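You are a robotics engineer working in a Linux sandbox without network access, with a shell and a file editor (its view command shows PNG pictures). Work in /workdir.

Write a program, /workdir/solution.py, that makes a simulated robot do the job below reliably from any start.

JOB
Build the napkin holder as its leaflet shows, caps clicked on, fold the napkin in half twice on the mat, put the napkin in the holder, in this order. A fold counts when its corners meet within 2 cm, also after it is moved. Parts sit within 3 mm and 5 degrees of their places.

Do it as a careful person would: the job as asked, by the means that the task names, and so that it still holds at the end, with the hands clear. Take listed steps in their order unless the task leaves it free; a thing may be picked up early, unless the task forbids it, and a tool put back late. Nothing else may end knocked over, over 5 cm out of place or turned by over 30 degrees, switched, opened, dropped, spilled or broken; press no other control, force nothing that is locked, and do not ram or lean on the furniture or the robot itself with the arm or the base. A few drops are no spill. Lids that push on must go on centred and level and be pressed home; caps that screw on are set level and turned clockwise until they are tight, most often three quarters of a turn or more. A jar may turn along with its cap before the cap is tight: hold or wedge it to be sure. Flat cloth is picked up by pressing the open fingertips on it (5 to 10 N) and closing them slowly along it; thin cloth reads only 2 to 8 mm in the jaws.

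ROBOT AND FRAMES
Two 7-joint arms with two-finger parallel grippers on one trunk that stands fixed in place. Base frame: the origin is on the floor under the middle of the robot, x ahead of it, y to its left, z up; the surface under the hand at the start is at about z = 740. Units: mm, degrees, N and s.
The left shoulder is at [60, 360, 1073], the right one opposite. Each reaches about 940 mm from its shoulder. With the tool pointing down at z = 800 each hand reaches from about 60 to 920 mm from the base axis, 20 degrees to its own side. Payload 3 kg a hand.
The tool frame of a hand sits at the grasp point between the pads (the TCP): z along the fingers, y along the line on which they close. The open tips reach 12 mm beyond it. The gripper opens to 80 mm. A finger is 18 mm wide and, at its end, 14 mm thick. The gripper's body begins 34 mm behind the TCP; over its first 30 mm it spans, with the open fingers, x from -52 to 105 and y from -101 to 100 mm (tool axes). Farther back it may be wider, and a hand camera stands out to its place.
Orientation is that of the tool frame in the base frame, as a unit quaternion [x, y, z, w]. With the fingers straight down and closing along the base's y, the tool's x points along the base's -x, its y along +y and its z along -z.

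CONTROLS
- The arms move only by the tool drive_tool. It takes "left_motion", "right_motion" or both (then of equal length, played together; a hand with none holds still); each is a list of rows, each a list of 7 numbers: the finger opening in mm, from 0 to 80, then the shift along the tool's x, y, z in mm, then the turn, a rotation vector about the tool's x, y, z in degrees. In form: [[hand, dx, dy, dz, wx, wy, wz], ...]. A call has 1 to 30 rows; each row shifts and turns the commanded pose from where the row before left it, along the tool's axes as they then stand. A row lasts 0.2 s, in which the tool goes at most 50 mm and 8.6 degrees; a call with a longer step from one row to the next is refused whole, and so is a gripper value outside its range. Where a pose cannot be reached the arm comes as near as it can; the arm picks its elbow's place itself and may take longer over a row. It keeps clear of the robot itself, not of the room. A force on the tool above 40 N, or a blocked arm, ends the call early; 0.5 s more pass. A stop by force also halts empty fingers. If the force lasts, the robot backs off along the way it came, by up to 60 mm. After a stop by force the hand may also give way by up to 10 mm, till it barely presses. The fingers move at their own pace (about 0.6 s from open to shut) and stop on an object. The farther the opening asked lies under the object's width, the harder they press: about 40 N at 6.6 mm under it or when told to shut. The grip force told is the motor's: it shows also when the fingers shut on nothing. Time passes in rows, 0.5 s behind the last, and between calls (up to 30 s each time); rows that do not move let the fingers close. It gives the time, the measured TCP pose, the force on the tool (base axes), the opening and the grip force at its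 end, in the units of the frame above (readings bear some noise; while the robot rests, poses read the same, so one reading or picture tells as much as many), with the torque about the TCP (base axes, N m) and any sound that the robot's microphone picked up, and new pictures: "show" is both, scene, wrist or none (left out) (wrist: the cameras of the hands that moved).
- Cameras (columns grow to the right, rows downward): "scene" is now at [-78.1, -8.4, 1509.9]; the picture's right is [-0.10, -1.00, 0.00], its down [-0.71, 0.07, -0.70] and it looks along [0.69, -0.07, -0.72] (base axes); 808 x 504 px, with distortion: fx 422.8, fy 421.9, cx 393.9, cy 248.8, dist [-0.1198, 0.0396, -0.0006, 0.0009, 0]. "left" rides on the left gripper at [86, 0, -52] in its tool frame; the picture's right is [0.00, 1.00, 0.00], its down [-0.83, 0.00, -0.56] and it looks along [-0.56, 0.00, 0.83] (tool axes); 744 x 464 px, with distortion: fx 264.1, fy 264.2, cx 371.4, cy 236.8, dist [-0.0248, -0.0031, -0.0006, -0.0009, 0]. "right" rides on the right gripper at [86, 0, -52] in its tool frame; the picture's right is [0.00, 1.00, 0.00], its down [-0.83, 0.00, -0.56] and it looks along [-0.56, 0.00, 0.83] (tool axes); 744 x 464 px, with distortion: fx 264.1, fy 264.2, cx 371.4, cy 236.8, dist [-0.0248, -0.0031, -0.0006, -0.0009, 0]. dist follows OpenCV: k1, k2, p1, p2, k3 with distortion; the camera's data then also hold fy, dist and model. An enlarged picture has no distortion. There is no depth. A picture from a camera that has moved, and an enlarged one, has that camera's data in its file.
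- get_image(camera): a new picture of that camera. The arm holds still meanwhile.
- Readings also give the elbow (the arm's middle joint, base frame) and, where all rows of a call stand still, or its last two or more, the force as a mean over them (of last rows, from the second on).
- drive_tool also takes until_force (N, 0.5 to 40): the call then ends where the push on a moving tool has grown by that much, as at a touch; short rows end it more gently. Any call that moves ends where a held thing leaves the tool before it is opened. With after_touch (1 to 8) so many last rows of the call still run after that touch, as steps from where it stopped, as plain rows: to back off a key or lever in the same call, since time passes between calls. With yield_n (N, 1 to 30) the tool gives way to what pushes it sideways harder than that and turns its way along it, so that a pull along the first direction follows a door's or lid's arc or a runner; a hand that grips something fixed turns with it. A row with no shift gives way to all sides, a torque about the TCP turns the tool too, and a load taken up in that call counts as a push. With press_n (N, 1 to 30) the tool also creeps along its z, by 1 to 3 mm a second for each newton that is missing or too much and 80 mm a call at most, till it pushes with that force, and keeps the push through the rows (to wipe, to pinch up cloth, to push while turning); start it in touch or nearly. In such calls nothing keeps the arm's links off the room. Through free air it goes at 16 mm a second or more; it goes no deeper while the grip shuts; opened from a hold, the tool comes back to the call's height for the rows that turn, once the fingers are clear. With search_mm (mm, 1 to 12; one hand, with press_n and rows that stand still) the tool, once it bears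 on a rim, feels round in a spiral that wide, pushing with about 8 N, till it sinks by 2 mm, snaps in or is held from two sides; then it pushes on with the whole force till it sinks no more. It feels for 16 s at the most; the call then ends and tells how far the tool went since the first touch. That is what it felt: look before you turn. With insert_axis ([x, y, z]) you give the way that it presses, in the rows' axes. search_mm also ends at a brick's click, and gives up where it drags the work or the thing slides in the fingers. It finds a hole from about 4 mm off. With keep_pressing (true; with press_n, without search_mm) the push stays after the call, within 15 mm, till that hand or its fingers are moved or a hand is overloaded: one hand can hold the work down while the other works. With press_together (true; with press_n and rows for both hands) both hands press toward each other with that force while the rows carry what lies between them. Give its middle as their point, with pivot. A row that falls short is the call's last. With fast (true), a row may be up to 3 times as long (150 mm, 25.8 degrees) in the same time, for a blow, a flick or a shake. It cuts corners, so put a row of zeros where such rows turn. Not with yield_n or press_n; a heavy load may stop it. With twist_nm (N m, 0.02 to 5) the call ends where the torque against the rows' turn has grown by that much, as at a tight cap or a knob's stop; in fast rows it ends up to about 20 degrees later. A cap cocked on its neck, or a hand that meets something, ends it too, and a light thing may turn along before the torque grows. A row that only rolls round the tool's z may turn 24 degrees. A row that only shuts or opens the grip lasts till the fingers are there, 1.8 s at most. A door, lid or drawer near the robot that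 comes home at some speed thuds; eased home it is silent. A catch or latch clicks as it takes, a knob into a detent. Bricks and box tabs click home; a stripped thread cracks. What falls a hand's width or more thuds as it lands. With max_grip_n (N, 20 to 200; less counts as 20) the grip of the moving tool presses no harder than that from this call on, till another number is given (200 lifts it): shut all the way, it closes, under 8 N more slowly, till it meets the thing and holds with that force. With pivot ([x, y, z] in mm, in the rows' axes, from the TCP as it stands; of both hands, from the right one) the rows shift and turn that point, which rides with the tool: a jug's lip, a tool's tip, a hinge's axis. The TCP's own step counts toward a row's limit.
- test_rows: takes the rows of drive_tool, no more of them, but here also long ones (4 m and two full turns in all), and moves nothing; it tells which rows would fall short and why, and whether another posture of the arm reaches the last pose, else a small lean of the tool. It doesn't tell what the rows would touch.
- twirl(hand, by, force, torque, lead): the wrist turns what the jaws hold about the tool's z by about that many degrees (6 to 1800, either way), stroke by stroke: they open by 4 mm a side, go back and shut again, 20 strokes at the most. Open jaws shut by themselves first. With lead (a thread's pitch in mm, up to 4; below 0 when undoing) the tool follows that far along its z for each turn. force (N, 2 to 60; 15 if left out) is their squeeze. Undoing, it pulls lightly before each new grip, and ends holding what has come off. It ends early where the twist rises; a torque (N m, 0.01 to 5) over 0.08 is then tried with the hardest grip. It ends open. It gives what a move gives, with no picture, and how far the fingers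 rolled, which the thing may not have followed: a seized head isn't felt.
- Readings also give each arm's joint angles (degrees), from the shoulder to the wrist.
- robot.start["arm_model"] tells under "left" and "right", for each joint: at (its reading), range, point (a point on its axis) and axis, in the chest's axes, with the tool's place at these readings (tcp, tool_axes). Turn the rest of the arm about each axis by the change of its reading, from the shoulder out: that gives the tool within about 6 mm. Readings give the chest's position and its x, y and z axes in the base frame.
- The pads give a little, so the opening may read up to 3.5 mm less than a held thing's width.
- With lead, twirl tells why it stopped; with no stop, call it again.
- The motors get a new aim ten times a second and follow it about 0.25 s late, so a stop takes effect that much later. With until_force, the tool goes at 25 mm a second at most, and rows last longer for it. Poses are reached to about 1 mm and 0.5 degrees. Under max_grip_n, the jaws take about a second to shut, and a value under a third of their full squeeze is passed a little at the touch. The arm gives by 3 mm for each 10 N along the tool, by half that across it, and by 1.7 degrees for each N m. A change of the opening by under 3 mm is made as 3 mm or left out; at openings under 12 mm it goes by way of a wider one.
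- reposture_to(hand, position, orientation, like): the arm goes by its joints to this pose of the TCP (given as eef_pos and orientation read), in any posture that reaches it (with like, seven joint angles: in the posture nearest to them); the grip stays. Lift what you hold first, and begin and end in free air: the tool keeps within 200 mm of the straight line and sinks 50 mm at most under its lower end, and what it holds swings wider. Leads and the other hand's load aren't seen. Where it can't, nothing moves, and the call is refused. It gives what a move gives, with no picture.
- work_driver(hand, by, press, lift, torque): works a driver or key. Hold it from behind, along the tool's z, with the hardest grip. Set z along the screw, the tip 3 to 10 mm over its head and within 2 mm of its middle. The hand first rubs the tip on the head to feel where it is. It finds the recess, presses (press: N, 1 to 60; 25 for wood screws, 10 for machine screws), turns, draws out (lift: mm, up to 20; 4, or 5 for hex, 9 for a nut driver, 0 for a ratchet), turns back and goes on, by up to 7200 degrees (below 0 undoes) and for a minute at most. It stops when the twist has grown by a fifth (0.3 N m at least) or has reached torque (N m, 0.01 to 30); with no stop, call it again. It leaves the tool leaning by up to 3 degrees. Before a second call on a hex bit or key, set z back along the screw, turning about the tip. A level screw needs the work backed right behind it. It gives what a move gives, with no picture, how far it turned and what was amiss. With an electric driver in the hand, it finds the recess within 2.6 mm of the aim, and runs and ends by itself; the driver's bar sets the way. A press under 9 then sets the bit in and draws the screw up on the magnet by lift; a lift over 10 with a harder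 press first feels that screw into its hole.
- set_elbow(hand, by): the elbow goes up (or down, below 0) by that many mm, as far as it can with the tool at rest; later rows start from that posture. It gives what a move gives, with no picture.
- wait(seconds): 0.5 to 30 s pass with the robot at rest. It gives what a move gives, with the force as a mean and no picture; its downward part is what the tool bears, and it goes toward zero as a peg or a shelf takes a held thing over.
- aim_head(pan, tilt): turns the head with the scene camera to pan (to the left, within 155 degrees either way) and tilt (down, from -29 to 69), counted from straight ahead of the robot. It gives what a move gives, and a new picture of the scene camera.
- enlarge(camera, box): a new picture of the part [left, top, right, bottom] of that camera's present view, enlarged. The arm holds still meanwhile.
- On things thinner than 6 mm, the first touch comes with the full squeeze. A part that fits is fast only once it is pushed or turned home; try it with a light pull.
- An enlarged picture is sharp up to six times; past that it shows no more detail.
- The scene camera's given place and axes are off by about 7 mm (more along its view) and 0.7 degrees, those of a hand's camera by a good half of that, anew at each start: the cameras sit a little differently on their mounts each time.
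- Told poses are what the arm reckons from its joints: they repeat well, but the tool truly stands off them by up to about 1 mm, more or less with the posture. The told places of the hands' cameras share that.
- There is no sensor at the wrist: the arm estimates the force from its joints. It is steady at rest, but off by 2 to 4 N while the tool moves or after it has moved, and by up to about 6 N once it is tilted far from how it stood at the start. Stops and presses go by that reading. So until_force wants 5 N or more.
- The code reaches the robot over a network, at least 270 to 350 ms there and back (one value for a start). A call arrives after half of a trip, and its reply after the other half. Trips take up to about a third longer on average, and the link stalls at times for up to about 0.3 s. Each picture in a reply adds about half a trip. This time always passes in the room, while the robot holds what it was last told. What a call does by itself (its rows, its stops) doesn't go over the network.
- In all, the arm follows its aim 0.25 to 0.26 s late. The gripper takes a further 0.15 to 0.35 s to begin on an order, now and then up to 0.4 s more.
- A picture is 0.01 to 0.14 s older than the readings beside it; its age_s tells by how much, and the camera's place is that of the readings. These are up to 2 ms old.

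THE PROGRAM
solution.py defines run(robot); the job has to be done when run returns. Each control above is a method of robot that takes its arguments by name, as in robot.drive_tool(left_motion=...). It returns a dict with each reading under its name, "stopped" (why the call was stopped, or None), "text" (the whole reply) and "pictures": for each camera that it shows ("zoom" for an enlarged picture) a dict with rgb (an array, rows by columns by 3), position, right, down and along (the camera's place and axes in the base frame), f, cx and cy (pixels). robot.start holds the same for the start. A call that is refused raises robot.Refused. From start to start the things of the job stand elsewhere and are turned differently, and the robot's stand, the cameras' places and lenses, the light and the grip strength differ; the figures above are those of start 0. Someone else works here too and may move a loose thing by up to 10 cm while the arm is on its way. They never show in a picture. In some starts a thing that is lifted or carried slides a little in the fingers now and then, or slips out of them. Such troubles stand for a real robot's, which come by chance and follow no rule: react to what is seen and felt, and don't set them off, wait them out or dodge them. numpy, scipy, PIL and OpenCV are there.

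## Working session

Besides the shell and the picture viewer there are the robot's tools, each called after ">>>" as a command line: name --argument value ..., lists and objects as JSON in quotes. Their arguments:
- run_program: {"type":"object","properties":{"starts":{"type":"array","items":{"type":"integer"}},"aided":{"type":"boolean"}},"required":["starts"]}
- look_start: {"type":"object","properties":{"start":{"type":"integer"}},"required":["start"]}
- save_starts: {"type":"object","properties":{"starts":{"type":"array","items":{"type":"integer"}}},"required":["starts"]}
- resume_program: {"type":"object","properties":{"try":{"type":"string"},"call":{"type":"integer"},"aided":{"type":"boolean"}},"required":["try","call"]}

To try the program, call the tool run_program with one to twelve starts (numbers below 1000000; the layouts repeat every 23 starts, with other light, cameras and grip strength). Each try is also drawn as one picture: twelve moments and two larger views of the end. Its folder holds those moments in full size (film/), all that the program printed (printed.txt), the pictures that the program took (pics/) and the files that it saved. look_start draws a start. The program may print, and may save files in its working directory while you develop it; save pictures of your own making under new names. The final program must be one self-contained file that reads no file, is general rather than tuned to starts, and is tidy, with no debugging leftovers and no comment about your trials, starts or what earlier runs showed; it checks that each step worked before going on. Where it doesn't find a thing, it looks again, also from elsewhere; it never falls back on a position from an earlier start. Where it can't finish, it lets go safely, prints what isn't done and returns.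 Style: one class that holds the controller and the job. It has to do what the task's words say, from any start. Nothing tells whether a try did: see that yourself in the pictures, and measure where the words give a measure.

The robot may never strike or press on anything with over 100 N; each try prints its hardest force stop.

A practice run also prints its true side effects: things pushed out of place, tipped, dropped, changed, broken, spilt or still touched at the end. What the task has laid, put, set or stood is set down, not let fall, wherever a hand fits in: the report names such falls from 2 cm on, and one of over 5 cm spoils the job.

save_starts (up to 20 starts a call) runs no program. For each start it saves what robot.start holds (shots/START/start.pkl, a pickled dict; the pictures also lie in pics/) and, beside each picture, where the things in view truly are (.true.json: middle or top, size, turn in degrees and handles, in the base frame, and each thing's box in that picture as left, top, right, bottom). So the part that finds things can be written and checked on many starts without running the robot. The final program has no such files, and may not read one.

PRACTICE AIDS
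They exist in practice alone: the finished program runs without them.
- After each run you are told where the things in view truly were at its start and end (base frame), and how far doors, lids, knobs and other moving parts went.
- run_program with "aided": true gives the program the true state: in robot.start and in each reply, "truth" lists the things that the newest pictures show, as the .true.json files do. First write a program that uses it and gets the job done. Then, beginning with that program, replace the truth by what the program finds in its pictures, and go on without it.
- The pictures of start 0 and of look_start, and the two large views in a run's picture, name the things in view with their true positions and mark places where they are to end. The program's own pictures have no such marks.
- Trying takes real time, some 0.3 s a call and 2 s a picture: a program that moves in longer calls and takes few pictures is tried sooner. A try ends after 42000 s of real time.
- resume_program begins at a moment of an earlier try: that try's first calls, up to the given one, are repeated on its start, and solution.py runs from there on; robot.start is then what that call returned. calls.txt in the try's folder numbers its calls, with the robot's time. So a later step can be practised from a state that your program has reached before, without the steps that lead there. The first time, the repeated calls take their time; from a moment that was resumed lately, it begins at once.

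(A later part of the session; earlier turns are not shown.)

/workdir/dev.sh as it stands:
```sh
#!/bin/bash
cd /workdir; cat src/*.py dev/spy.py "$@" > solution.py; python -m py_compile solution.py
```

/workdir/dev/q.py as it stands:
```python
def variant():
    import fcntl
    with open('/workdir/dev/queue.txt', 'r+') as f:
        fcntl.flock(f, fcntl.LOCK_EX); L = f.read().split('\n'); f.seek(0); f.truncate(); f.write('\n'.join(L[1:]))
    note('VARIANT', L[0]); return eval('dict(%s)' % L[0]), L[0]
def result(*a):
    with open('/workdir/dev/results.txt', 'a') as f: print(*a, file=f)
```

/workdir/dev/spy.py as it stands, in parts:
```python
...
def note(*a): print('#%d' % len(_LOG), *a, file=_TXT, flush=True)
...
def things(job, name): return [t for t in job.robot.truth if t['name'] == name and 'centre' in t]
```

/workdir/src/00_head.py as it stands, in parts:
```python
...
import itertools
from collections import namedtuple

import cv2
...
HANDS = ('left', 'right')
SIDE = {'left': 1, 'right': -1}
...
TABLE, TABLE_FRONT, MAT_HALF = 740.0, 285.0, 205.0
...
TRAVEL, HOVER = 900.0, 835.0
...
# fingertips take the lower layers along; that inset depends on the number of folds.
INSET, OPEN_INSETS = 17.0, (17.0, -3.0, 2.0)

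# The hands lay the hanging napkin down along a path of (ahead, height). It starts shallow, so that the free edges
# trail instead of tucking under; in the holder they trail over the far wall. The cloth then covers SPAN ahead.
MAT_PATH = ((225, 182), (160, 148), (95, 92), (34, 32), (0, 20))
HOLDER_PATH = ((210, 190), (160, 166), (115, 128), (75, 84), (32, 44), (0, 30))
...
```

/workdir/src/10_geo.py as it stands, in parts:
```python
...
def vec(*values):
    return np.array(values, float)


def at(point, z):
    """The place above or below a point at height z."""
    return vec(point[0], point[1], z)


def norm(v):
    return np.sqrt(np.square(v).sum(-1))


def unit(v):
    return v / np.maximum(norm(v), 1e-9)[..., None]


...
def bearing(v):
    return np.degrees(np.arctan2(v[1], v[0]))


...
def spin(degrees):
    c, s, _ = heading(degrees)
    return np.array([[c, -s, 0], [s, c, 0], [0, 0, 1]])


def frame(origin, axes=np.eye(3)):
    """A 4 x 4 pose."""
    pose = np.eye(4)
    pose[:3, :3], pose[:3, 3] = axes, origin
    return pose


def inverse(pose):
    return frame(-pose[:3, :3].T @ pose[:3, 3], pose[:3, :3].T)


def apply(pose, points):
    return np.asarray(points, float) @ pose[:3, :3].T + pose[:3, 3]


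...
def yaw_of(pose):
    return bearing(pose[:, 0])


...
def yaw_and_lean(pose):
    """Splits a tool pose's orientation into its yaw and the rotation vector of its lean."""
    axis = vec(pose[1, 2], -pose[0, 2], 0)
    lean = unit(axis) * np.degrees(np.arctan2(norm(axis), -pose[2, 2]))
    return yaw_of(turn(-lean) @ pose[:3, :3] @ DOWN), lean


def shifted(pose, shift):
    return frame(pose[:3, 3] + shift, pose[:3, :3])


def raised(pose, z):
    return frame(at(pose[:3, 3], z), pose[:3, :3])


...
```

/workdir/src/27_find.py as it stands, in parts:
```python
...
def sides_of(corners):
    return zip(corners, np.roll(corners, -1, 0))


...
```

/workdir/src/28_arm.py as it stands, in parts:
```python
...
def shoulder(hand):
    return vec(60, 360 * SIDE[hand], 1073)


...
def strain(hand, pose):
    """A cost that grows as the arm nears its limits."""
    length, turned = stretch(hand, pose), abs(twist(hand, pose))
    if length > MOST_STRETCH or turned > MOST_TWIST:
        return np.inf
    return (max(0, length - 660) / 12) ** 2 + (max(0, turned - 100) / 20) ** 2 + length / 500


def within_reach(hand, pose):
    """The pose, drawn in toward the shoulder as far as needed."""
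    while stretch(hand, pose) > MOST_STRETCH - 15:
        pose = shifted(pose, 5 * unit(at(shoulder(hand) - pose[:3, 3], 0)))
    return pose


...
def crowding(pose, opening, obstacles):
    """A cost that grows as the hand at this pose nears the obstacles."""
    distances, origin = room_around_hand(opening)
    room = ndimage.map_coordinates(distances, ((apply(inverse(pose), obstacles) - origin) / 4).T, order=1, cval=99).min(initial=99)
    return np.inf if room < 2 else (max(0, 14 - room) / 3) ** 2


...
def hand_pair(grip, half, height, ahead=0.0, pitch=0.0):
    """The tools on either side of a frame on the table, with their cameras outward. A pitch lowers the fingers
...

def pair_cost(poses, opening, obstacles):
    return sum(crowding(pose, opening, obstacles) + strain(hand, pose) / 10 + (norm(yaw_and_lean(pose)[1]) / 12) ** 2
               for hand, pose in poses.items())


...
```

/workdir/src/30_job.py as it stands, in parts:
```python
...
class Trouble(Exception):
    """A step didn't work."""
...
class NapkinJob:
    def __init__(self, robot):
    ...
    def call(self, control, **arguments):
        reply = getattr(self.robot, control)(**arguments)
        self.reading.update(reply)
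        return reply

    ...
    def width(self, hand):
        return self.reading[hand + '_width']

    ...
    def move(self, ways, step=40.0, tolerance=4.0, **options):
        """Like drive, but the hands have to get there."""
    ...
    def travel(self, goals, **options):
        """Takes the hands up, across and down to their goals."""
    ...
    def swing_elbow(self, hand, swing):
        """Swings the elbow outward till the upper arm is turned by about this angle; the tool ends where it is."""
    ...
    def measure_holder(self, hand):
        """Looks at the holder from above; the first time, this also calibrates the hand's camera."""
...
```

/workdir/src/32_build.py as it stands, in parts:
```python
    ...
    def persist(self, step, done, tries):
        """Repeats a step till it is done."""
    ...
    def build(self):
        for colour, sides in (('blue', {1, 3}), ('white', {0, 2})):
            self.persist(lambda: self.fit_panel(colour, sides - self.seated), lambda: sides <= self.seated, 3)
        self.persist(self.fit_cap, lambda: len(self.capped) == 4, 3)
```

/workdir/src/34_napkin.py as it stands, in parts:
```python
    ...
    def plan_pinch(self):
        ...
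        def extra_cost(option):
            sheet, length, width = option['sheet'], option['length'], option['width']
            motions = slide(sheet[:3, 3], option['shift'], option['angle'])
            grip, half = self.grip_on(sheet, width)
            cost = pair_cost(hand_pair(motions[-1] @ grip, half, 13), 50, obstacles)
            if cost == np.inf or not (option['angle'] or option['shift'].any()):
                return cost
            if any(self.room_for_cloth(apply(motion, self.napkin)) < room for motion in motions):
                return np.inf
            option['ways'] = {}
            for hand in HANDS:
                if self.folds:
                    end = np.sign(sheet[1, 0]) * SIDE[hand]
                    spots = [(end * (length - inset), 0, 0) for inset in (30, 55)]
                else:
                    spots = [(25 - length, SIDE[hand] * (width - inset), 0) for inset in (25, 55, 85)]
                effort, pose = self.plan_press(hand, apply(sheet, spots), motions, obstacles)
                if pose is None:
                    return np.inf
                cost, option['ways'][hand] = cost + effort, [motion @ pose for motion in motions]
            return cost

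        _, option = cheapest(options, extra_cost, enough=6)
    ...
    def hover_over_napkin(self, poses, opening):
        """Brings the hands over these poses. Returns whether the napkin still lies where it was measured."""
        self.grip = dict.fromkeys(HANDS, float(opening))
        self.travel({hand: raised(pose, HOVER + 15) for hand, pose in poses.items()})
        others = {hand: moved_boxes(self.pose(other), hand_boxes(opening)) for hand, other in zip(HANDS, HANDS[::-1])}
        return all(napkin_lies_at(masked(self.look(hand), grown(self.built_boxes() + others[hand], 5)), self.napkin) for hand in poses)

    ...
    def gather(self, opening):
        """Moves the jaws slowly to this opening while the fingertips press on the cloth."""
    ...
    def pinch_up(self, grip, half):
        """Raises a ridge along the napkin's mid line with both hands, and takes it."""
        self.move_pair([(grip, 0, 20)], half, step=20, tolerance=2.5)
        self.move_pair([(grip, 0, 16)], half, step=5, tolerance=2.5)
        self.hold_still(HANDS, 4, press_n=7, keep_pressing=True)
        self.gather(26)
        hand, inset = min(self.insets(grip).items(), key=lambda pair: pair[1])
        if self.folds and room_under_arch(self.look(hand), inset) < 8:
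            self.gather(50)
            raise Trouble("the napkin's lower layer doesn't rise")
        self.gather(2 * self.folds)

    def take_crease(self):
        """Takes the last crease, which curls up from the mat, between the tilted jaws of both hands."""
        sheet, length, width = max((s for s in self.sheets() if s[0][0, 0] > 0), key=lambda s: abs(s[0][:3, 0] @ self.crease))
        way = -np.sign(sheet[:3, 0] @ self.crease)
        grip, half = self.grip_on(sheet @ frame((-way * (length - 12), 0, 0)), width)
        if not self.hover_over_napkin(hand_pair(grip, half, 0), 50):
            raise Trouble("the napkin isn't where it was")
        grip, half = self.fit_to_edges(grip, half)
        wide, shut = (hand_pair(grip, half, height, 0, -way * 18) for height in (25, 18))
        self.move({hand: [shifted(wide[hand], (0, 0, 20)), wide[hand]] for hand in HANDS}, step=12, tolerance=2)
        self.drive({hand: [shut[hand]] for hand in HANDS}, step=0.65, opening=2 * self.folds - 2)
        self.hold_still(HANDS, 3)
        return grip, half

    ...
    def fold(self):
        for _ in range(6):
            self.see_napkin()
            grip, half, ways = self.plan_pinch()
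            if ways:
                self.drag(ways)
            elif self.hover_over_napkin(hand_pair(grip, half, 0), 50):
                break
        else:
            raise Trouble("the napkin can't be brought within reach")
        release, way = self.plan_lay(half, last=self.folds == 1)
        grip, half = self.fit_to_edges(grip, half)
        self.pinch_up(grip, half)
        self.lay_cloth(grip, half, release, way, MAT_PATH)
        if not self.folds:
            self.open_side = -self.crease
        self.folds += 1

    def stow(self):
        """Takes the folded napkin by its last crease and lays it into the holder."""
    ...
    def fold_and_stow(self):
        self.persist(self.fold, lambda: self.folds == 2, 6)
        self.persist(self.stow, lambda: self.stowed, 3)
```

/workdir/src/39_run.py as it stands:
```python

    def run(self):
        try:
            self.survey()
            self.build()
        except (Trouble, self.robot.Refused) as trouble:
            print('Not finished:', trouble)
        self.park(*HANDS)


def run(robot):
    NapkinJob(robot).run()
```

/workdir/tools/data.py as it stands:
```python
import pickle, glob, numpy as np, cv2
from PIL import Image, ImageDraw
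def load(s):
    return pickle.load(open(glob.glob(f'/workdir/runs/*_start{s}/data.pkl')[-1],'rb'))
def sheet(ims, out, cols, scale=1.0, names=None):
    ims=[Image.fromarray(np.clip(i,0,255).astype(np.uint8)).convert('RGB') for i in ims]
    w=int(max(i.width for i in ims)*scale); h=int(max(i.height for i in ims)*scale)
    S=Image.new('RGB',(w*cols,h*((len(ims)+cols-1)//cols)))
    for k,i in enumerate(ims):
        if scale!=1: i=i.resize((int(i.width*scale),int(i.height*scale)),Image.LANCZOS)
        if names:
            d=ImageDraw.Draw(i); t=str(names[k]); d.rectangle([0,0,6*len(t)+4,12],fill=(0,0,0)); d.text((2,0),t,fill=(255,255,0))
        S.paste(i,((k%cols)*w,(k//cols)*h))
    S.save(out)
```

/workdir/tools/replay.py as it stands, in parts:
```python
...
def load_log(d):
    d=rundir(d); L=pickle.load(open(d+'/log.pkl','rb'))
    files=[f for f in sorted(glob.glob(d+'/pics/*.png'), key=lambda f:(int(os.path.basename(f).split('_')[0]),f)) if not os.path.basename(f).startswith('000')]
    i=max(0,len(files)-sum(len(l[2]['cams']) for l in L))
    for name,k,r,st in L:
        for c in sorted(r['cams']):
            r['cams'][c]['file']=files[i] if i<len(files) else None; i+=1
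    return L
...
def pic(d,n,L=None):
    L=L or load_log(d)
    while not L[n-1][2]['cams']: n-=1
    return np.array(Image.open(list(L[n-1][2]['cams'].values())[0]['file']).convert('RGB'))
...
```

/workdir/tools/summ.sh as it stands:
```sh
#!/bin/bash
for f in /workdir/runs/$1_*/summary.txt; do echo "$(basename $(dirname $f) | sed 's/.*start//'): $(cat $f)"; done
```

>>> run_program --starts '[69]' --aided true

```text
start 69: the program ran to its end; ended at 80 s after 23 calls; force stops 0; side effects: none; picture: runs/149_start69/film.png
truly, at the start (base frame, mm): holder middle [559.0, -224.0, 768.0], turned -90.0 degrees; snowflake panel middle [542.0, -397.0, 764.0], turned -5.0 degrees; lettered panel middle [539.0, -433.0, 764.0], turned -5.0 degrees; snowflake panel middle [536.0, -469.0, 764.0], turned -5.0 degrees; lettered panel middle [533.0, -505.0, 764.0], turned -5.0 degrees; snow cap middle [799.0, -343.0, 750.0], turned -120.0 degrees; snow cap middle [808.0, -161.0, 750.0], turned -72.0 degrees; snow cap middle [744.0, -294.0, 750.0], turned -70.0 degrees; snow cap middle [723.0, -126.0, 750.0], turned 54.0 degrees; napkin middle [725.0, 180.0, 741.0], its own corners [[540.0, 328.0, 741.0], [576.0, -4.0, 741.0], [910.0, 40.0, 741.0], [874.0, 356.0, 741.0]], 98% lying open; mat top [710.0, 110.0, 740.0], turned 90.0 degrees; holder top [559.0, -224.0, 748.0], turned 90.0 degrees; panel rest middle [537.0, -451.0, 748.0], turned -95.0 degrees; long snowflake arm middle [585.0, -622.0, 746.0], turned -3.0 degrees
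truly, at the end (base frame, mm): holder middle [559.0, -224.0, 768.0], turned -90.0 degrees; snowflake panel middle [542.0, -397.0, 764.0], turned -5.0 degrees; lettered panel middle [539.0, -433.0, 764.0], turned -5.0 degrees; snowflake panel middle [536.0, -469.0, 764.0], turned -5.0 degrees; lettered panel middle [533.0, -505.0, 764.0], turned -5.0 degrees; snow cap middle [799.0, -343.0, 750.0], turned -120.0 degrees; snow cap middle [808.0, -161.0, 750.0], turned -72.0 degrees; snow cap middle [744.0, -294.0, 750.0], turned -70.0 degrees; snow cap middle [723.0, -126.0, 750.0], turned 54.0 degrees; napkin middle [725.0, 180.0, 741.0], its own corners [[540.0, 328.0, 741.0], [576.0, -4.0, 741.0], [910.0, 40.0, 741.0], [874.0, 356.0, 741.0]], 98% lying open; mat top [710.0, 110.0, 740.0], turned 90.0 degrees; holder top [559.0, -224.0, 748.0], turned 90.0 degrees; star ornament pack middle [550.0, 610.0, 778.0], turned -90.0 degrees; long snowflake arm middle [585.0, -622.0, 746.0], turned -3.0 degrees; panel rest middle [537.0, -451.0, 748.0], turned -95.0 degrees; long snowflake arm middle [585.0, -688.0, 746.0], turned 1.0 degrees
calls 23 time 80
```

```bash
cd /workdir && grep -v '>\|swing_elbow' runs/149_start69/spy.txt | cut -c1-150
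```

```text
#1 park [-8, -29, -26, 144, -14, 64, -25] [-14, -28, -20, 144, -11, 63, -28] 
#2 wide [31, 9, -9, 136, 2, 35, -70] [24, 13, 4, 130, -2, 37, -61] 
#3 swung left [-33, 15, 54, 135, -21, 38, -54] [24, 12, 4, 130, -2, 37, -61] 
#4 swung right [-33, 15, 54, 135, -21, 38, -54] [-17, 18, 45, 130, -20, 39, -47] 
#5 hover [-18, 27, 44, 129, -33, 35, -39] [-5, 30, 38, 122, -30, 38, -36] 
#6 lift [-32, 5, 60, 127, -6, 50, -58] [-13, 13, 49, 119, -12, 53, -48] 
#7 start [19, 58, 39, 54, -38, 58, -38] [-28, 27, 37, 99, -18, 60, -74] 
#8 end [17, 54, 41, 76, -36, 62, -27] [-35, 17, 39, 133, -18, 35, -72] 
#9 park [-53, -27, 15, 144, 8, 63, -43] [-60, -28, 22, 144, 11, 63, -46] 
#10 wide [-33, 10, 24, 136, -7, 36, -94] [12, 53, 49, 81, -41, 64, -23] 
#11 swung left [-50, 12, 41, 136, -13, 36, -89] [12, 53, 49, 81, -41, 64, -23] 
#11 swung right [-50, 12, 41, 136, -13, 36, -89] [12, 53, 49, 81, -41, 64, -23] 
#12 hover [-41, 19, 37, 137, -23, 30, -75] [25, 66, 44, 61, -43, 68, -24] 
#13 lift [-46, -4, 44, 134, 3, 48, -95] [24, 57, 49, 57, -40, 80, -26] 
#14 start [-1, 52, 38, 60, -30, 77, -58] [1, 57, 46, 53, -38, 80, -54] 
#15 end [-13, 37, 42, 106, -32, 49, -45] [-14, 44, 49, 101, -40, 54, -38] 
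#16 park [-61, -29, 22, 144, 12, 64, -46] [-73, -32, 33, 143, 18, 65, -52] 
#17 wide [-24, 37, 40, 102, -29, 52, -61] [-9, 52, 48, 83, -42, 64, -42] 
#17 swung left [-24, 37, 40, 102, -29, 52, -61] [-9, 52, 48, 83, -42, 64, -42] 
#17 swung right [-24, 37, 40, 102, -29, 52, -61] [-9, 52, 48, 83, -42, 64, -42] 
#18 hover [-15, 44, 36, 98, -33, 50, -54] [2, 62, 46, 71, -45, 65, -40] 
#19 lift [-21, 32, 45, 95, -25, 63, -59] [0, 52, 51, 67, -39, 77, -42] 
#20 start [18, 33, 50, 96, -28, 63, -15] [-125, 50, 125, 158, -44, 65, -54] 
#21 end [23, 55, 40, 74, -36, 63, -24] [-76, 30, 74, 138, -46, 43, -57] 
#23 park [-49, -27, 11, 144, 6, 62, -41] [-150, 52, 124, 141, -42, 78, -2] 
```

```bash
cd /workdir && python - <<'E'
p='src/00_head.py'; s=open(p).read()
s=s.replace("from collections import namedtuple\n","")
s=s.replace("MAT_PATH = ((225, 182), (160, 148), (95, 92), (34, 32), (0, 20))","MAT_PATH = ((255, 178), (238, 161), (180, 145), (140, 124), (92, 86), (34, 32), (0, 20))")
s=s.replace("INSET, OPEN_INSETS = 17.0, (17.0, -3.0, 2.0)\n","INSET, OPEN_INSETS = 17.0, (17.0, -3.0, 2.0)\nPINCH, CLAMP = (50.0, 50.0), (0.0, 2.0, 2.0)\n")
open(p,'w').write(s)
p='src/28_arm.py'; s=open(p).read()
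s=s.replace('''def pair_cost(poses, opening, obstacles):
    return sum(crowding(pose, opening, obstacles) + strain(hand, pose) / 10 + (norm(yaw_and_lean(pose)[1]) / 12) ** 2
               for hand, pose in poses.items())
''','''def arms_cost(poses):
    """A cost that grows as the wrists and forearms, taken as discs seen from above, near each other."""
    along, inward, radii = vec((0, 0, 50), (-88, 0, 55), (-88, 85, 45), (-200, 70, 40), (-300, 0, 60)).T
    discs = []
    for hand, pose in poses.items():
        flange = at(pose[:3, 3] - 207 * pose[:3, 2], 0)
        forearm = frame(flange, spin(bearing(flange - shoulder(hand)) - SIDE[hand] * 20))
        discs.append(apply(forearm, np.c_[along, -SIDE[hand] * inward, 0 * along]))
    room = (norm(discs[0][:, None] - discs[1]) - radii[:, None] - radii).min()
    return np.inf if room < 0 else (max(0, 30 - room) / 8) ** 2


def pair_cost(poses, opening, obstacles):
    return arms_cost(poses) + sum(crowding(pose, opening, obstacles) + strain(hand, pose) / 10 + (norm(yaw_and_lean(pose)[1]) / 12) ** 2
                                  for hand, pose in poses.items())
''')
open(p,'w').write(s)
p='src/34_napkin.py'; s=open(p).read()
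s=s.replace('''                cost, option['ways'][hand] = cost + effort, [motion @ pose for motion in motions]
            return cost
''','''                cost, option['ways'][hand] = cost + effort, [motion @ pose for motion in motions]
            return cost + max(arms_cost(dict(zip(HANDS, poses))) for poses in zip(*option['ways'].values()))
''')
s=s.replace('''        self.travel({hand: raised(pose, HOVER + 15) for hand, pose in poses.items()})
''','''        if len(poses) > 1:
            apart = poses['left'][:3, 3] - poses['right'][:3, 3]
            spread = unit(apart) * max(0, 150 - norm(apart) / 2)
            self.travel({hand: within_reach(hand, raised(shifted(pose, SIDE[hand] * spread), TRAVEL)) for hand, pose in poses.items()})
            for hand in HANDS:
                self.swing_elbow(hand, 45)
            self.move({hand: [raised(pose, HOVER + 15)] for hand, pose in poses.items()})
        else:
            self.travel({hand: raised(pose, HOVER + 15) for hand, pose in poses.items()})
''')
s=s.replace("        self.gather(26)\n","        self.gather(PINCH[self.folds] - 24)\n")
s=s.replace("            self.gather(50)\n","            self.gather(PINCH[self.folds])\n")
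s=s.replace("self.gather(2 * self.folds)","self.gather(CLAMP[self.folds])")
s=s.replace("opening=2 * self.folds - 2)","opening=CLAMP[self.folds])")
s=s.replace("elif self.hover_over_napkin(hand_pair(grip, half, 0), 50):","elif self.hover_over_napkin(hand_pair(grip, half, 0), PINCH[self.folds]):")
s=s.replace("hand_pair(motions[-1] @ grip, half, 13), 50, obstacles)","hand_pair(motions[-1] @ grip, half, 13), PINCH[self.folds], obstacles)")
open(p,'w').write(s)
p='src/39_run.py'; s=open(p).read()
s=s.replace("            self.build()\n","            self.build()\n            self.fold_and_stow()\n")
open(p,'w').write(s)
E
cat > dev/m3.py <<'E'
def my_start():
    import os, re
    try: return int(re.search(r'start(\d+)', os.getcwd()).group(1))
    except Exception: return -1
def watch2(job):
    job.dev = []
    def corners_now():
        job.call('get_image', camera='left'); t = things(job, 'napkin')
        return (np.array(t[0]['own_corners'], float), t[0]['top_z'] - TABLE) if t else (None, 0)
    def spread_now(release=None, way=1):
        C, top = corners_now()
        if C is None: return 'unseen'
        D = sorted(norm(a - b) for a, b in itertools.combinations(C, 2)); X = way * apply(inverse(release), C)[:, 0]
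        return 'e%d top%d x%s' % (D[1] if job.folds < 1 else D[-1], top, np.round(X).astype(int).tolist())
    def wrap_(name, after):
        f = getattr(job, name)
        def g(*a, **k):
            n = len(_LOG); r = f(*a, **k); job.dev.append(after(n, a, r)); return r
        setattr(job, name, g)
    W = lambda: 'w%.1f/%.1f' % (job.width('left'), job.width('right'))
    wrap_('drag', lambda n, a, r: 'drag'); wrap_('pinch_up', lambda n, a, r: 'pinch@%d %s' % (n, W())); wrap_('take_crease', lambda n, a, r: 'take@%d %s' % (n, W()))
    wrap_('lay_cloth', lambda n, a, r: 'LAID[%d,y%d] %s |' % (a[3], yaw_of(a[2]), spread_now(a[2], a[3])))
    def hung(n, a, r):
        if a[0][-1][2] < 170: return ''
        if len(a[0]) == 2: return ''
        C, _ = corners_now(); return 'H%s' % np.round(job.pose('left')[2, 3] - C[:, 2]).astype(int).tolist() if C is not None else ''
    wrap_('move_pair', hung)
    wrap_('see_napkin', lambda n, a, r: 'see(%.2f %s)' % (r, 'x'.join('%d' % norm(b - c) for c, b in sides_of(job.napkin))) if job.dev and job.dev[-1][:4] == 'LAID' else '')
    arch = room_under_arch
    def arch2(*a): r = arch(*a); job.dev.append('arch%d' % r); return r
    globals()['room_under_arch'] = arch2
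    def ti(self, *a): Exception.__init__(self, *a); note('   TROUBLE', *a); job.dev.append('!%s#%d' % (a[0][:40], len(_LOG)))
    Trouble.__init__ = ti
    obstacles = job.obstacles
    def obs(but=None):
        k = job.seated, job.capped; job.seated = job.capped = {0, 1, 2, 3}
        r = obstacles(but); job.seated, job.capped = k; return r
    job.obstacles = obs
def main(job):
    watch2(job)
    try:
        v, name = variant(); globals().update(v); job.dev.append(name)
        for hand in HANDS: job.measure_holder(hand)
        job.persist(job.fold, lambda: job.folds == 2, 2); job.stow()
    except Trouble: pass
    finally: open('summary.txt', 'w').write(' '.join(x for x in job.dev if x).replace(', ', ','))
E
printf 'PINCH=(50,50)\nPINCH=(50,67)\nPINCH=(50,80)\nPINCH=(50,50),CLAMP=(0,3,3)\nPINCH=(50,67)\nPINCH=(50,80)\n' > dev/queue.txt
./dev.sh dev/q.py dev/m3.py
```

```text
(no output)
```

>>> run_program --starts '[69,70,71,74,75,76]' --aided true

```text
start 69: the program ran to its end; ended at 222 s after 101 calls; force stops 0; side effects: plaid napkin is still touched; picture: runs/150_start69/film.png
truly, at the start (base frame, mm): holder middle [559.0, -224.0, 768.0], turned -90.0 degrees; snowflake panel middle [542.0, -397.0, 764.0], turned -5.0 degrees; lettered panel middle [539.0, -433.0, 764.0], turned -5.0 degrees; snowflake panel middle [536.0, -469.0, 764.0], turned -5.0 degrees; lettered panel middle [533.0, -505.0, 764.0], turned -5.0 degrees; snow cap middle [799.0, -343.0, 750.0], turned -120.0 degrees; snow cap middle [808.0, -161.0, 750.0], turned -72.0 degrees; snow cap middle [744.0, -294.0, 750.0], turned -70.0 degrees; snow cap middle [723.0, -126.0, 750.0], turned 54.0 degrees; napkin middle [725.0, 180.0, 741.0],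 its own corners [[540.0, 328.0, 741.0], [576.0, -4.0, 741.0], [910.0, 40.0, 741.0], [874.0, 356.0, 741.0]], 98% lying open; mat top [710.0, 110.0, 740.0], turned 90.0 degrees; holder top [559.0, -224.0, 748.0], turned 90.0 degrees; panel rest middle [537.0, -451.0, 748.0], turned -95.0 degrees; long snowflake arm middle [585.0, -622.0, 746.0], turned -3.0 degrees
truly, at the end (base frame, mm): holder middle [559.0, -224.0, 768.0], turned -90.0 degrees; snowflake panel middle [542.0, -397.0, 764.0], turned -5.0 degrees; lettered panel middle [539.0, -433.0, 764.0], turned -5.0 degrees; snowflake panel middle [536.0, -469.0, 764.0], turned -5.0 degrees; lettered panel middle [533.0, -505.0, 764.0], turned -5.0 degrees; snow cap middle [799.0, -343.0, 750.0], turned -120.0 degrees; snow cap middle [808.0, -161.0, 750.0], turned -72.0 degrees; snow cap middle [744.0, -294.0, 750.0], turned -70.0 degrees; snow cap middle [723.0, -126.0, 750.0], turned 54.0 degrees; napkin middle [402.0, -605.0, 967.0], its own corners [[420.0, -629.0, 855.0], [407.0, -585.0, 875.0], [408.0, -586.0, 852.0], [412.0, -598.0, 853.0]], 12% lying open; mat top [710.0, 110.0, 740.0], turned 90.0 degrees; holder top [559.0, -224.0, 748.0], turned 90.0 degrees; long snowflake arm middle [585.0, -622.0, 746.0], turned -3.0 degrees; panel rest middle [537.0, -451.0, 748.0], turned -95.0 degrees; long snowflake arm middle [585.0, -688.0, 746.0], turned 1.0 degrees; long snowflake arm middle [585.0, -754.0, 746.0], turned -2.0 degrees
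a move was stopped: stopped in row 7 (left hand): the held thing left the tool; the commanded pose is now the measured one
the napkin isn't found
calls 101 time 222

start 70: the program ran to its end; ended at 258 s after 104 calls; force stops 0; side effects: none; picture: runs/150_start70/film.png
truly, at the start (base frame, mm): holder middle [623.0, 5.0, 768.0], turned -85.0 degrees; snowflake panel middle [591.0, -191.0, 764.0], turned -7.0 degrees; lettered panel middle [587.0, -227.0, 764.0], turned -7.0 degrees; snowflake panel middle [582.0, -263.0, 764.0], turned -7.0 degrees; lettered panel middle [578.0, -299.0, 764.0], turned -7.0 degrees; snow cap middle [791.0, -140.0, 750.0], turned -171.0 degrees; snow cap middle [801.0, 12.0, 750.0], turned -178.0 degrees; snow cap middle [788.0, -36.0, 750.0], turned -100.0 degrees; snow cap middle [792.0, -245.0, 750.0], turned 100.0 degrees; napkin middle [692.0, 365.0, 741.0], its own corners [[490.0, 489.0, 741.0], [567.0, 164.0, 741.0], [893.0, 248.0, 741.0], [818.0, 558.0, 741.0]], 98% lying open; mat top [710.0, 360.0, 740.0], turned 90.0 degrees; holder top [623.0, 5.0, 748.0], turned 95.0 degrees; panel rest middle [584.0, -245.0, 748.0], turned -97.0 degrees; long snowflake arm middle [585.0, -372.0, 746.0], turned -3.0 degrees; long snowflake arm middle [585.0, -438.0, 746.0], turned 1.0 degrees; long snowflake arm middle [735.0, -372.0, 746.0], turned 3.0 degrees
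truly, at the end (base frame, mm): holder middle [623.0, 5.0, 768.0], turned -85.0 degrees; snowflake panel middle [591.0, -191.0, 764.0], turned -7.0 degrees; lettered panel middle [587.0, -227.0, 764.0], turned -7.0 degrees; snowflake panel middle [582.0, -263.0, 764.0], turned -7.0 degrees; lettered panel middle [578.0, -299.0, 764.0], turned -7.0 degrees; snow cap middle [791.0, -140.0, 750.0], turned -171.0 degrees; snow cap middle [801.0, 12.0, 750.0], turned -178.0 degrees; snow cap middle [788.0, -36.0, 750.0], turned -100.0 degrees; snow cap middle [792.0, -245.0, 750.0], turned 100.0 degrees; napkin middle [617.0, 299.0, 743.0], its own corners [[670.0, 196.0, 742.0], [667.0, 198.0, 741.0], [651.0, 195.0, 741.0], [661.0, 198.0, 744.0]], 26% lying open; mat top [710.0, 360.0, 740.0], turned 90.0 degrees; holder top [623.0, 5.0, 748.0], turned 95.0 degrees; star ornament pack middle [550.0, 860.0, 778.0], turned -90.0 degrees; snowflake ornament pack middle [650.0, 860.0, 778.0], turned -84.0 degrees
calls 104 time 258

start 71: the program ran to its end; ended at 218 s after 86 calls; force stops 0; side effects: none; picture: runs/150_start71/film.png
truly, at the start (base frame, mm): holder middle [652.0, -169.0, 768.0], turned -93.0 degrees; snowflake panel middle [558.0, -382.0, 764.0], turned 32.0 degrees; lettered panel middle [577.0, -412.0, 764.0], turned 32.0 degrees; snowflake panel middle [596.0, -442.0, 764.0], turned 32.0 degrees; lettered panel middle [616.0, -473.0, 764.0], turned 32.0 degrees; snow cap middle [818.0, -60.0, 750.0], turned 67.0 degrees; snow cap middle [816.0, -185.0, 750.0], turned -79.0 degrees; snow cap middle [755.0, -360.0, 750.0], turned 159.0 degrees; snow cap middle [797.0, -477.0, 750.0], turned 21.0 degrees; napkin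 middle [695.0, 201.0, 741.0], its own corners [[529.0, 369.0, 741.0], [525.0, 36.0, 741.0], [861.0, 38.0, 741.0], [864.0, 357.0, 741.0]], 98% lying open; mat top [710.0, 160.0, 740.0], turned 90.0 degrees; holder top [652.0, -169.0, 748.0], turned 87.0 degrees; panel rest middle [587.0, -427.0, 748.0], turned -58.0 degrees; long snowflake arm middle [585.0, -572.0, 746.0], turned -3.0 degrees; long snowflake arm middle [585.0, -638.0, 746.0], turned 1.0 degrees
truly, at the end (base frame, mm): holder middle [652.0, -169.0, 768.0], turned -93.0 degrees; snowflake panel middle [558.0, -382.0, 764.0], turned 32.0 degrees; lettered panel middle [577.0, -412.0, 764.0], turned 32.0 degrees; snowflake panel middle [596.0, -442.0, 764.0], turned 32.0 degrees; lettered panel middle [616.0, -473.0, 764.0], turned 32.0 degrees; snow cap middle [818.0, -60.0, 750.0], turned 67.0 degrees; snow cap middle [816.0, -185.0, 750.0], turned -79.0 degrees; snow cap middle [755.0, -360.0, 750.0], turned 159.0 degrees; snow cap middle [797.0, -477.0, 750.0], turned 21.0 degrees; napkin middle [621.0, 95.0, 743.0], its own corners [[564.0, 187.0, 741.0], [555.0, 191.0, 742.0], [555.0, 190.0, 742.0], [562.0, 181.0, 741.0]], 26% lying open; mat top [710.0, 160.0, 740.0], turned 90.0 degrees; holder top [652.0, -169.0, 748.0], turned 87.0 degrees; napkin holder leaflet middle [944.0, -265.0, 873.0], turned -90.0 degrees; panel rest middle [587.0, -427.0, 748.0], turned -58.0 degrees
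calls 86 time 218

start 74: the program ran to its end; ended at 222 s after 84 calls; force stops 0; side effects: none; picture: runs/150_start74/film.png
truly, at the start (base frame, mm): holder middle [647.0, -97.0, 768.0], turned -84.0 degrees; snowflake panel middle [649.0, -290.0, 764.0], turned -9.0 degrees; lettered panel middle [643.0, -326.0, 764.0], turned -9.0 degrees; snowflake panel middle [638.0, -361.0, 764.0], turned -9.0 degrees; lettered panel middle [632.0, -397.0, 764.0], turned -9.0 degrees; snow cap middle [814.0, -24.0, 750.0], turned -109.0 degrees; snow cap middle [816.0, 42.0, 750.0], turned -106.0 degrees; snow cap middle [813.0, -125.0, 750.0], turned -93.0 degrees; snow cap middle [798.0, -356.0, 750.0], turned 149.0 degrees; napkin middle [652.0, 278.0, 741.0], its own corners [[496.0, 456.0, 741.0], [472.0, 123.0, 741.0], [808.0, 105.0, 741.0], [831.0, 424.0, 741.0]], 98% lying open; mat top [710.0, 260.0, 740.0], turned 90.0 degrees; holder top [647.0, -97.0, 748.0], turned 96.0 degrees; panel rest middle [640.0, -344.0, 748.0], turned -99.0 degrees; long snowflake arm middle [585.0, -472.0, 746.0], turned -3.0 degrees
truly, at the end (base frame, mm): holder middle [647.0, -97.0, 768.0], turned -84.0 degrees; snowflake panel middle [649.0, -290.0, 764.0], turned -9.0 degrees; lettered panel middle [643.0, -326.0, 764.0], turned -9.0 degrees; snowflake panel middle [638.0, -361.0, 764.0], turned -9.0 degrees; lettered panel middle [632.0, -397.0, 764.0], turned -9.0 degrees; snow cap middle [814.0, -24.0, 750.0], turned -109.0 degrees; snow cap middle [816.0, 42.0, 750.0], turned -106.0 degrees; snow cap middle [813.0, -125.0, 750.0], turned -93.0 degrees; snow cap middle [798.0, -356.0, 750.0], turned 149.0 degrees; napkin middle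 [614.0, 167.0, 748.0], its own corners [[709.0, 259.0, 741.0], [670.0, 271.0, 741.0], [705.0, 102.0, 741.0], [707.0, 113.0, 748.0]], 28% lying open; mat top [710.0, 260.0, 740.0], turned 90.0 degrees; holder top [647.0, -97.0, 748.0], turned 96.0 degrees
calls 84 time 221

start 75: the program ran to its end; ended at 201 s after 82 calls; force stops 0; side effects: plaid napkin is still touched; picture: runs/150_start75/film.png
truly, at the start (base frame, mm): holder middle [620.0, -95.0, 768.0], turned -79.0 degrees; snowflake panel middle [640.0, -294.0, 764.0], turned 8.0 degrees; lettered panel middle [645.0, -330.0, 764.0], turned 8.0 degrees; snowflake panel middle [650.0, -365.0, 764.0], turned 8.0 degrees; lettered panel middle [655.0, -401.0, 764.0], turned 8.0 degrees; snow cap middle [802.0, 19.0, 750.0], turned 141.0 degrees; snow cap middle [805.0, -55.0, 750.0], turned -75.0 degrees; snow cap middle [803.0, -266.0, 750.0], turned 5.0 degrees; snow cap middle [802.0, -130.0, 750.0], turned -2.0 degrees; napkin middle [712.0, 324.0, 741.0], its own corners [[501.0, 430.0, 741.0], [603.0, 114.0, 741.0], [921.0, 223.0, 741.0], [823.0, 526.0, 741.0]], 98% lying open; mat top [710.0, 260.0, 740.0], turned 90.0 degrees; holder top [620.0, -95.0, 748.0], turned 101.0 degrees; panel rest middle [647.0, -347.0, 748.0], turned -82.0 degrees; long snowflake arm middle [585.0, -472.0, 746.0], turned -3.0 degrees; long snowflake arm middle [585.0, -538.0, 746.0], turned 1.0 degrees; long snowflake arm middle [735.0, -472.0, 746.0], turned 3.0 degrees
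truly, at the end (base frame, mm): holder middle [620.0, -95.0, 768.0], turned -79.0 degrees; snowflake panel middle [640.0, -294.0, 764.0], turned 8.0 degrees; lettered panel middle [645.0, -330.0, 764.0], turned 8.0 degrees; snowflake panel middle [650.0, -365.0, 764.0], turned 8.0 degrees; lettered panel middle [655.0, -401.0, 764.0], turned 8.0 degrees; snow cap middle [802.0, 19.0, 750.0], turned 141.0 degrees; snow cap middle [805.0, -55.0, 750.0], turned -75.0 degrees; snow cap middle [803.0, -266.0, 750.0], turned 5.0 degrees; snow cap middle [802.0, -130.0, 750.0], turned -2.0 degrees; napkin middle [564.0, 105.0, 816.0], its own corners [[625.0, 128.0, 741.0], [533.0, 123.0, 742.0], [537.0, 123.0, 741.0], [618.0, 127.0, 741.0]], 11% lying open; mat top [710.0, 260.0, 740.0], turned 90.0 degrees; holder top [620.0, -95.0, 748.0], turned 101.0 degrees; napkin holder leaflet middle [944.0, -134.0, 873.0], turned -89.0 degrees
a move was stopped: stopped in row 3 (right hand): the held thing left the tool; the commanded pose is now the measured one
a move was stopped: stopped in row 4 (left hand): the held thing left the tool; the commanded pose is now the measured one
calls 82 time 201

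start 76: the program ran to its end; ended at 241 s after 98 calls; force stops 0; side effects: none; picture: runs/150_start76/film.png
truly, at the start (base frame, mm): holder middle [559.0, -68.0, 768.0], turned -177.0 degrees; snowflake panel middle [578.0, -290.0, 764.0], turned -8.0 degrees; lettered panel middle [573.0, -326.0, 764.0], turned -8.0 degrees; snowflake panel middle [568.0, -362.0, 764.0], turned -8.0 degrees; lettered panel middle [563.0, -397.0, 764.0], turned -8.0 degrees; snow cap middle [795.0, -30.0, 750.0], turned -82.0 degrees; snow cap middle [732.0, -6.0, 750.0], turned 103.0 degrees; snow cap middle [762.0, 37.0, 750.0], turned -117.0 degrees; snow cap middle [811.0, 38.0, 750.0], turned -51.0 degrees; napkin middle [687.0, 306.0, 741.0], its own corners [[485.0, 430.0, 741.0], [561.0, 105.0, 741.0], [887.0, 188.0, 741.0], [814.0, 498.0, 741.0]], 98% lying open; mat top [710.0, 260.0, 740.0], turned 90.0 degrees; holder top [559.0, -68.0, 748.0], turned 3.0 degrees; panel rest middle [571.0, -344.0, 748.0], turned -98.0 degrees; long snowflake arm middle [585.0, -472.0, 746.0], turned -3.0 degrees; long snowflake arm middle [585.0, -538.0, 746.0], turned 1.0 degrees; long snowflake arm middle [735.0, -472.0, 746.0], turned 3.0 degrees
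truly, at the end (base frame, mm): holder middle [559.0, -68.0, 768.0], turned -177.0 degrees; snowflake panel middle [578.0, -290.0, 764.0], turned -8.0 degrees; lettered panel middle [573.0, -326.0, 764.0], turned -8.0 degrees; snowflake panel middle [568.0, -362.0, 764.0], turned -8.0 degrees; lettered panel middle [563.0, -397.0, 764.0], turned -8.0 degrees; snow cap middle [795.0, -30.0, 750.0], turned -82.0 degrees; snow cap middle [732.0, -6.0, 750.0], turned 103.0 degrees; snow cap middle [762.0, 37.0, 750.0], turned -117.0 degrees; snow cap middle [811.0, 38.0, 750.0], turned -51.0 degrees; napkin middle [602.0, 206.0, 744.0], its own corners [[706.0, 257.0, 741.0], [684.0, 279.0, 741.0], [698.0, 260.0, 741.0], [719.0, 212.0, 741.0]], 28% lying open; mat top [710.0, 260.0, 740.0], turned 90.0 degrees; holder top [559.0, -68.0, 748.0], turned 3.0 degrees
calls 98 time 240
```

```bash
cd /workdir && tools/summ.sh 150
```

```text
69: PINCH=(50,67) drag pinch@35 w2.2/2.2 H[164,167,166,164] LAID[-1,y-10] e8 top13 x[151,152,147,145] | see(1.00 172x330x172x335) drag arch59 pinch@71 w2.2/9.0 !a move was stopped: stopped in row 7 (le#78 !the napkin isn't found#101
70: PINCH=(50,50) drag pinch@38 w2.0/2.2 H[164,153,147,163] LAID[1,y-20] e6 top8 x[151,149,151,152] | see(1.00 169x335x167x329) drag arch44 pinch@78 w3.8/3.4 H[158,155,151,138] LAID[1,y-20] e19 top20 x[153,149,135,144] | see(0.96 166x176x164x167) !a move was stopped: stopped in row 3 (le#104
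71: PINCH=(50,80) pinch@24 w2.1/2.1 H[162,166,166,164] LAID[-1,y-20] e7 top13 x[151,153,147,146] | see(0.95 175x326x167x337) drag arch136 pinch@60 w3.6/3.4 H[147,147,150,145] LAID[-1,y-10] e12 top19 x[126,136,136,127] | see(0.99 174x168x179x170) !a move was stopped: stopped in row 3 (le#86
74: PINCH=(50,67) pinch@24 w2.3/2.0 H[164,167,167,163] LAID[-1,y-10] e6 top8 x[151,153,149,147] | see(1.00 168x326x167x336) drag arch49 pinch@59 w11.6/3.3 H[161,146,177,177] LAID[1,y-10] e172 top35 x[149,108,172,172] | see(0.84 177x189x170x160) !the napkin isn't where it was#84
75: PINCH=(50,50),CLAMP=(0,3,3) drag pinch@37 w2.4/2.4 H[164,164,165,164] LAID[-1,y-10] e6 top8 x[151,151,148,147] | see(0.98 169x332x168x335) drag arch56 pinch@73 w3.6/3.2 !a move was stopped: stopped in row 3 (ri#80 !a move was stopped: stopped in row 4 (le#82
76: PINCH=(50,80) drag pinch@37 w2.1/2.1 H[165,165,165,164] LAID[-1,y-29] e7 top13 x[153,152,147,147] | see(0.99 174x331x175x337) drag arch101 pinch@74 w3.4/5.7 H[147,140,151,172] LAID[1,y-20] e75 top31 x[134,106,125,162] | see(0.85 163x197x207x164) !the napkin isn't where it was#98
```

```bash
cd /workdir && for a in 70:101:105 71:83:87 75:74:81 69:72:79 74:60:66; do IFS=: read s a b <<< $a; echo == $s; sed -n "/^#$a /,/^#$b /p" runs/150_start$s/spy.txt | grep -v camera= | cut -c1-215; done; cd tools; python - <<'E'
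from replay import *
ims=[];names=[]
for s,n in ((69,76),(74,64),(76,79),(75,78),(70,83),(71,65)):
    d='/workdir/runs/150_start%d'%s; L=load_log(d)
    while 'pinch_up' not in L[n-1][3] or not L[n-1][2]['cams']: n-=1
    ims.append(pic(d,n,L)[230:420,252:492]); names.append('%d:%d'%(s,n))
sheet(ims,'/workdir/v/a.png',3,2,names)
E
```

```text
== 70
#101 hover_over_napkin>swing_elbow hand=left position=[607.6, 460.7, 899.9] orientation=[0.826, 0.564, -0.006, 0.001] like=[-78.66, -42.7, 45.0, 121.6, 106.17, 55.6, -184.39]
#102 hover_over_napkin>swing_elbow hand=left position=[608.1, 460.9, 900.0] orientation=[0.826, 0.564, -0.005, 0.001] like=[-78.78999999999999, -42.6, 45.0, 121.5, 106.155, 55.5, -184.335]
#103 hover_over_napkin>swing_elbow hand=right position=[498.3, 180.5, 897.4] orientation=[-0.561, 0.828, -0.001, -0.002] like=[16.57, 39.8, 45.0, 90.6, -36.614999999999995, 54.3, 2.755]
#104 take_crease>hover_over_napkin  l [598.9, 437.9, 883.0] w49.9 F[-1, 1, 0] r [507.0, 202.7, 880.7] w50.0 F[1, 0, 0] STOP stopped in row 3 (left hand): the arm was blocked (arm near the other arm); the commanded p
#104    TROUBLE a move was stopped: stopped in row 3 (left hand): the arm was blocked (arm near the other arm); the commanded pose is now the measured one
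== 71
#83 hover_over_napkin>swing_elbow hand=left position=[730.4, 232.6, 899.4] orientation=[0.771, 0.637, 0.0, -0.004] like=[-81.85, -82.3, 45.0, 89.6, 122.175, 87.7, -146.675]
#84 hover_over_napkin>swing_elbow hand=left position=[730.4, 232.3, 899.2] orientation=[0.771, 0.637, -0.001, -0.004] like=[-81.78, -82.2, 45.0, 89.6, 122.16, 87.7, -146.62]
#85 hover_over_napkin>swing_elbow hand=right position=[673.9, -61.8, 900.6] orientation=[-0.633, 0.774, 0.001, 0.001] like=[-8.729999999999997, 36.2, 45.0, 95.0, -35.915, 51.8, -32.745000000000005]
#86 take_crease>hover_over_napkin  l [720.5, 187.0, 866.8] w50.2 F[-1, 1, 0] r [682.0, -15.1, 867.4] w50.4 F[0, 0, -1] STOP stopped in row 3 (left hand): the arm was blocked (arm near the other arm); the commanded p
#86    TROUBLE a move was stopped: stopped in row 3 (left hand): the arm was blocked (arm near the other arm); the commanded pose is now the measured one
== 75
#74 g>move_pair  l [529.6, 295.8, 760.5] w50.0 F[-1, 2, 0] r [585.3, 150.8, 760.2] w49.6 F[0, -1, 2]
#75 g>move_pair  l [528.4, 296.2, 756.1] w50.0 F[-2, 0, 0] r [584.4, 150.9, 755.6] w49.6 F[1, -1, 2]
#76 g>pinch_up press_n=7 keep_pressing=True l [528.9, 295.6, 754.2] w50.0 F[-4, 1, 6] r [584.9, 151.8, 753.7] w49.6 F[-1, -3, 6]
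#77 pinch_up>gather press_n=7 keep_pressing=True l [529.0, 295.6, 754.3] w24.0 F[-1, 1, 7] r [584.5, 151.9, 753.8] w24.4 F[1, 0, 6]
#79 pinch_up>gather press_n=7 keep_pressing=True l [529.2, 295.6, 754.3] w3.6 F[0, 2, 8] r [584.9, 151.9, 753.7] w3.2 F[-2, -2, 8]
#80 g>move_pair  l [529.1, 296.2, 783.2] w3.6 F[0, 1, -1] r [584.5, 151.0, 782.6] w3.2 F[0, -1, 0] STOP stopped in row 3 (right hand): the held thing left the tool; the commanded pose is now the measured one
#80    TROUBLE a move was stopped: stopped in row 3 (right hand): the held thing left the tool; the commanded pose is now the measured one
#81 main>rise  l [529.0, 296.9, 900.0] w3.6 F[0, 0, -1] r [584.3, 151.1, 900.6] w3.2 F[-1, 0, 0]
== 69
#72 g>move_pair  l [614.1, 199.7, 759.1] w66.9 F[0, -2, -1] r [667.8, 52.8, 760.5] w67.2 F[1, 0, 0]
#73 g>move_pair  l [613.9, 198.7, 756.3] w66.9 F[0, 1, -2] r [668.1, 52.7, 756.3] w67.2 F[0, -1, -1]
#74 g>pinch_up press_n=7 keep_pressing=True l [614.5, 198.4, 753.8] w66.9 F[0, 2, 7] r [667.9, 53.5, 754.1] w67.5 F[-1, -2, 6]
#75 pinch_up>gather press_n=7 keep_pressing=True l [614.0, 198.2, 753.8] w42.3 F[2, 0, 7] r [668.3, 53.4, 754.1] w41.7 F[0, -1, 7]
#77 pinch_up>gather press_n=7 keep_pressing=True l [614.3, 197.5, 753.8] w2.2 F[0, 0, 8] r [668.4, 54.2, 754.8] w9.0 F[-1, 0, 7]
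#78 g>move_pair  l [613.1, 199.7, 835.7] w2.2 F[0, -1, -2] r [667.0, 52.3, 836.6] w2.5 F[0, 2, -3] STOP stopped in row 7 (left hand): the held thing left the tool; the commanded pose is now the measured one
#78    TROUBLE a move was stopped: stopped in row 7 (left hand): the held thing left the tool; the commanded pose is now the measured one
#79 main>rise  l [613.1, 199.4, 900.0] w2.2 F[2, -2, -2] r [666.6, 52.9, 900.7] w2.5 F[0, 0, -2]
== 74
#60 g>move_pair  l [534.2, 286.7, 760.4] w67.0 F[-2, 1, 1] r [590.5, 145.1, 760.3] w67.0 F[1, -1, 2]
#61 g>move_pair  l [534.7, 285.9, 756.0] w67.0 F[-1, 0, 1] r [590.2, 143.3, 755.1] w67.0 F[1, 0, 0]
#62 g>pinch_up press_n=7 keep_pressing=True l [534.7, 286.0, 754.1] w67.0 F[-3, 0, 7] r [590.8, 144.6, 753.8] w67.3 F[0, -1, 7]
#63 pinch_up>gather press_n=7 keep_pressing=True l [535.2, 285.5, 754.1] w41.2 F[-2, 0, 6] r [591.2, 144.7, 753.9] w43.2 F[0, 0, 7]
#65 pinch_up>gather press_n=7 keep_pressing=True l [535.1, 285.5, 754.4] w11.6 F[-1, 2, 6] r [590.6, 145.1, 754.2] w3.3 F[0, 0, 8]
#66 g>move_pair  l [535.4, 285.7, 942.6] w10.9 F[0, 0, 0] r [590.8, 143.5, 941.8] w3.0 F[0, 0, -2]
```

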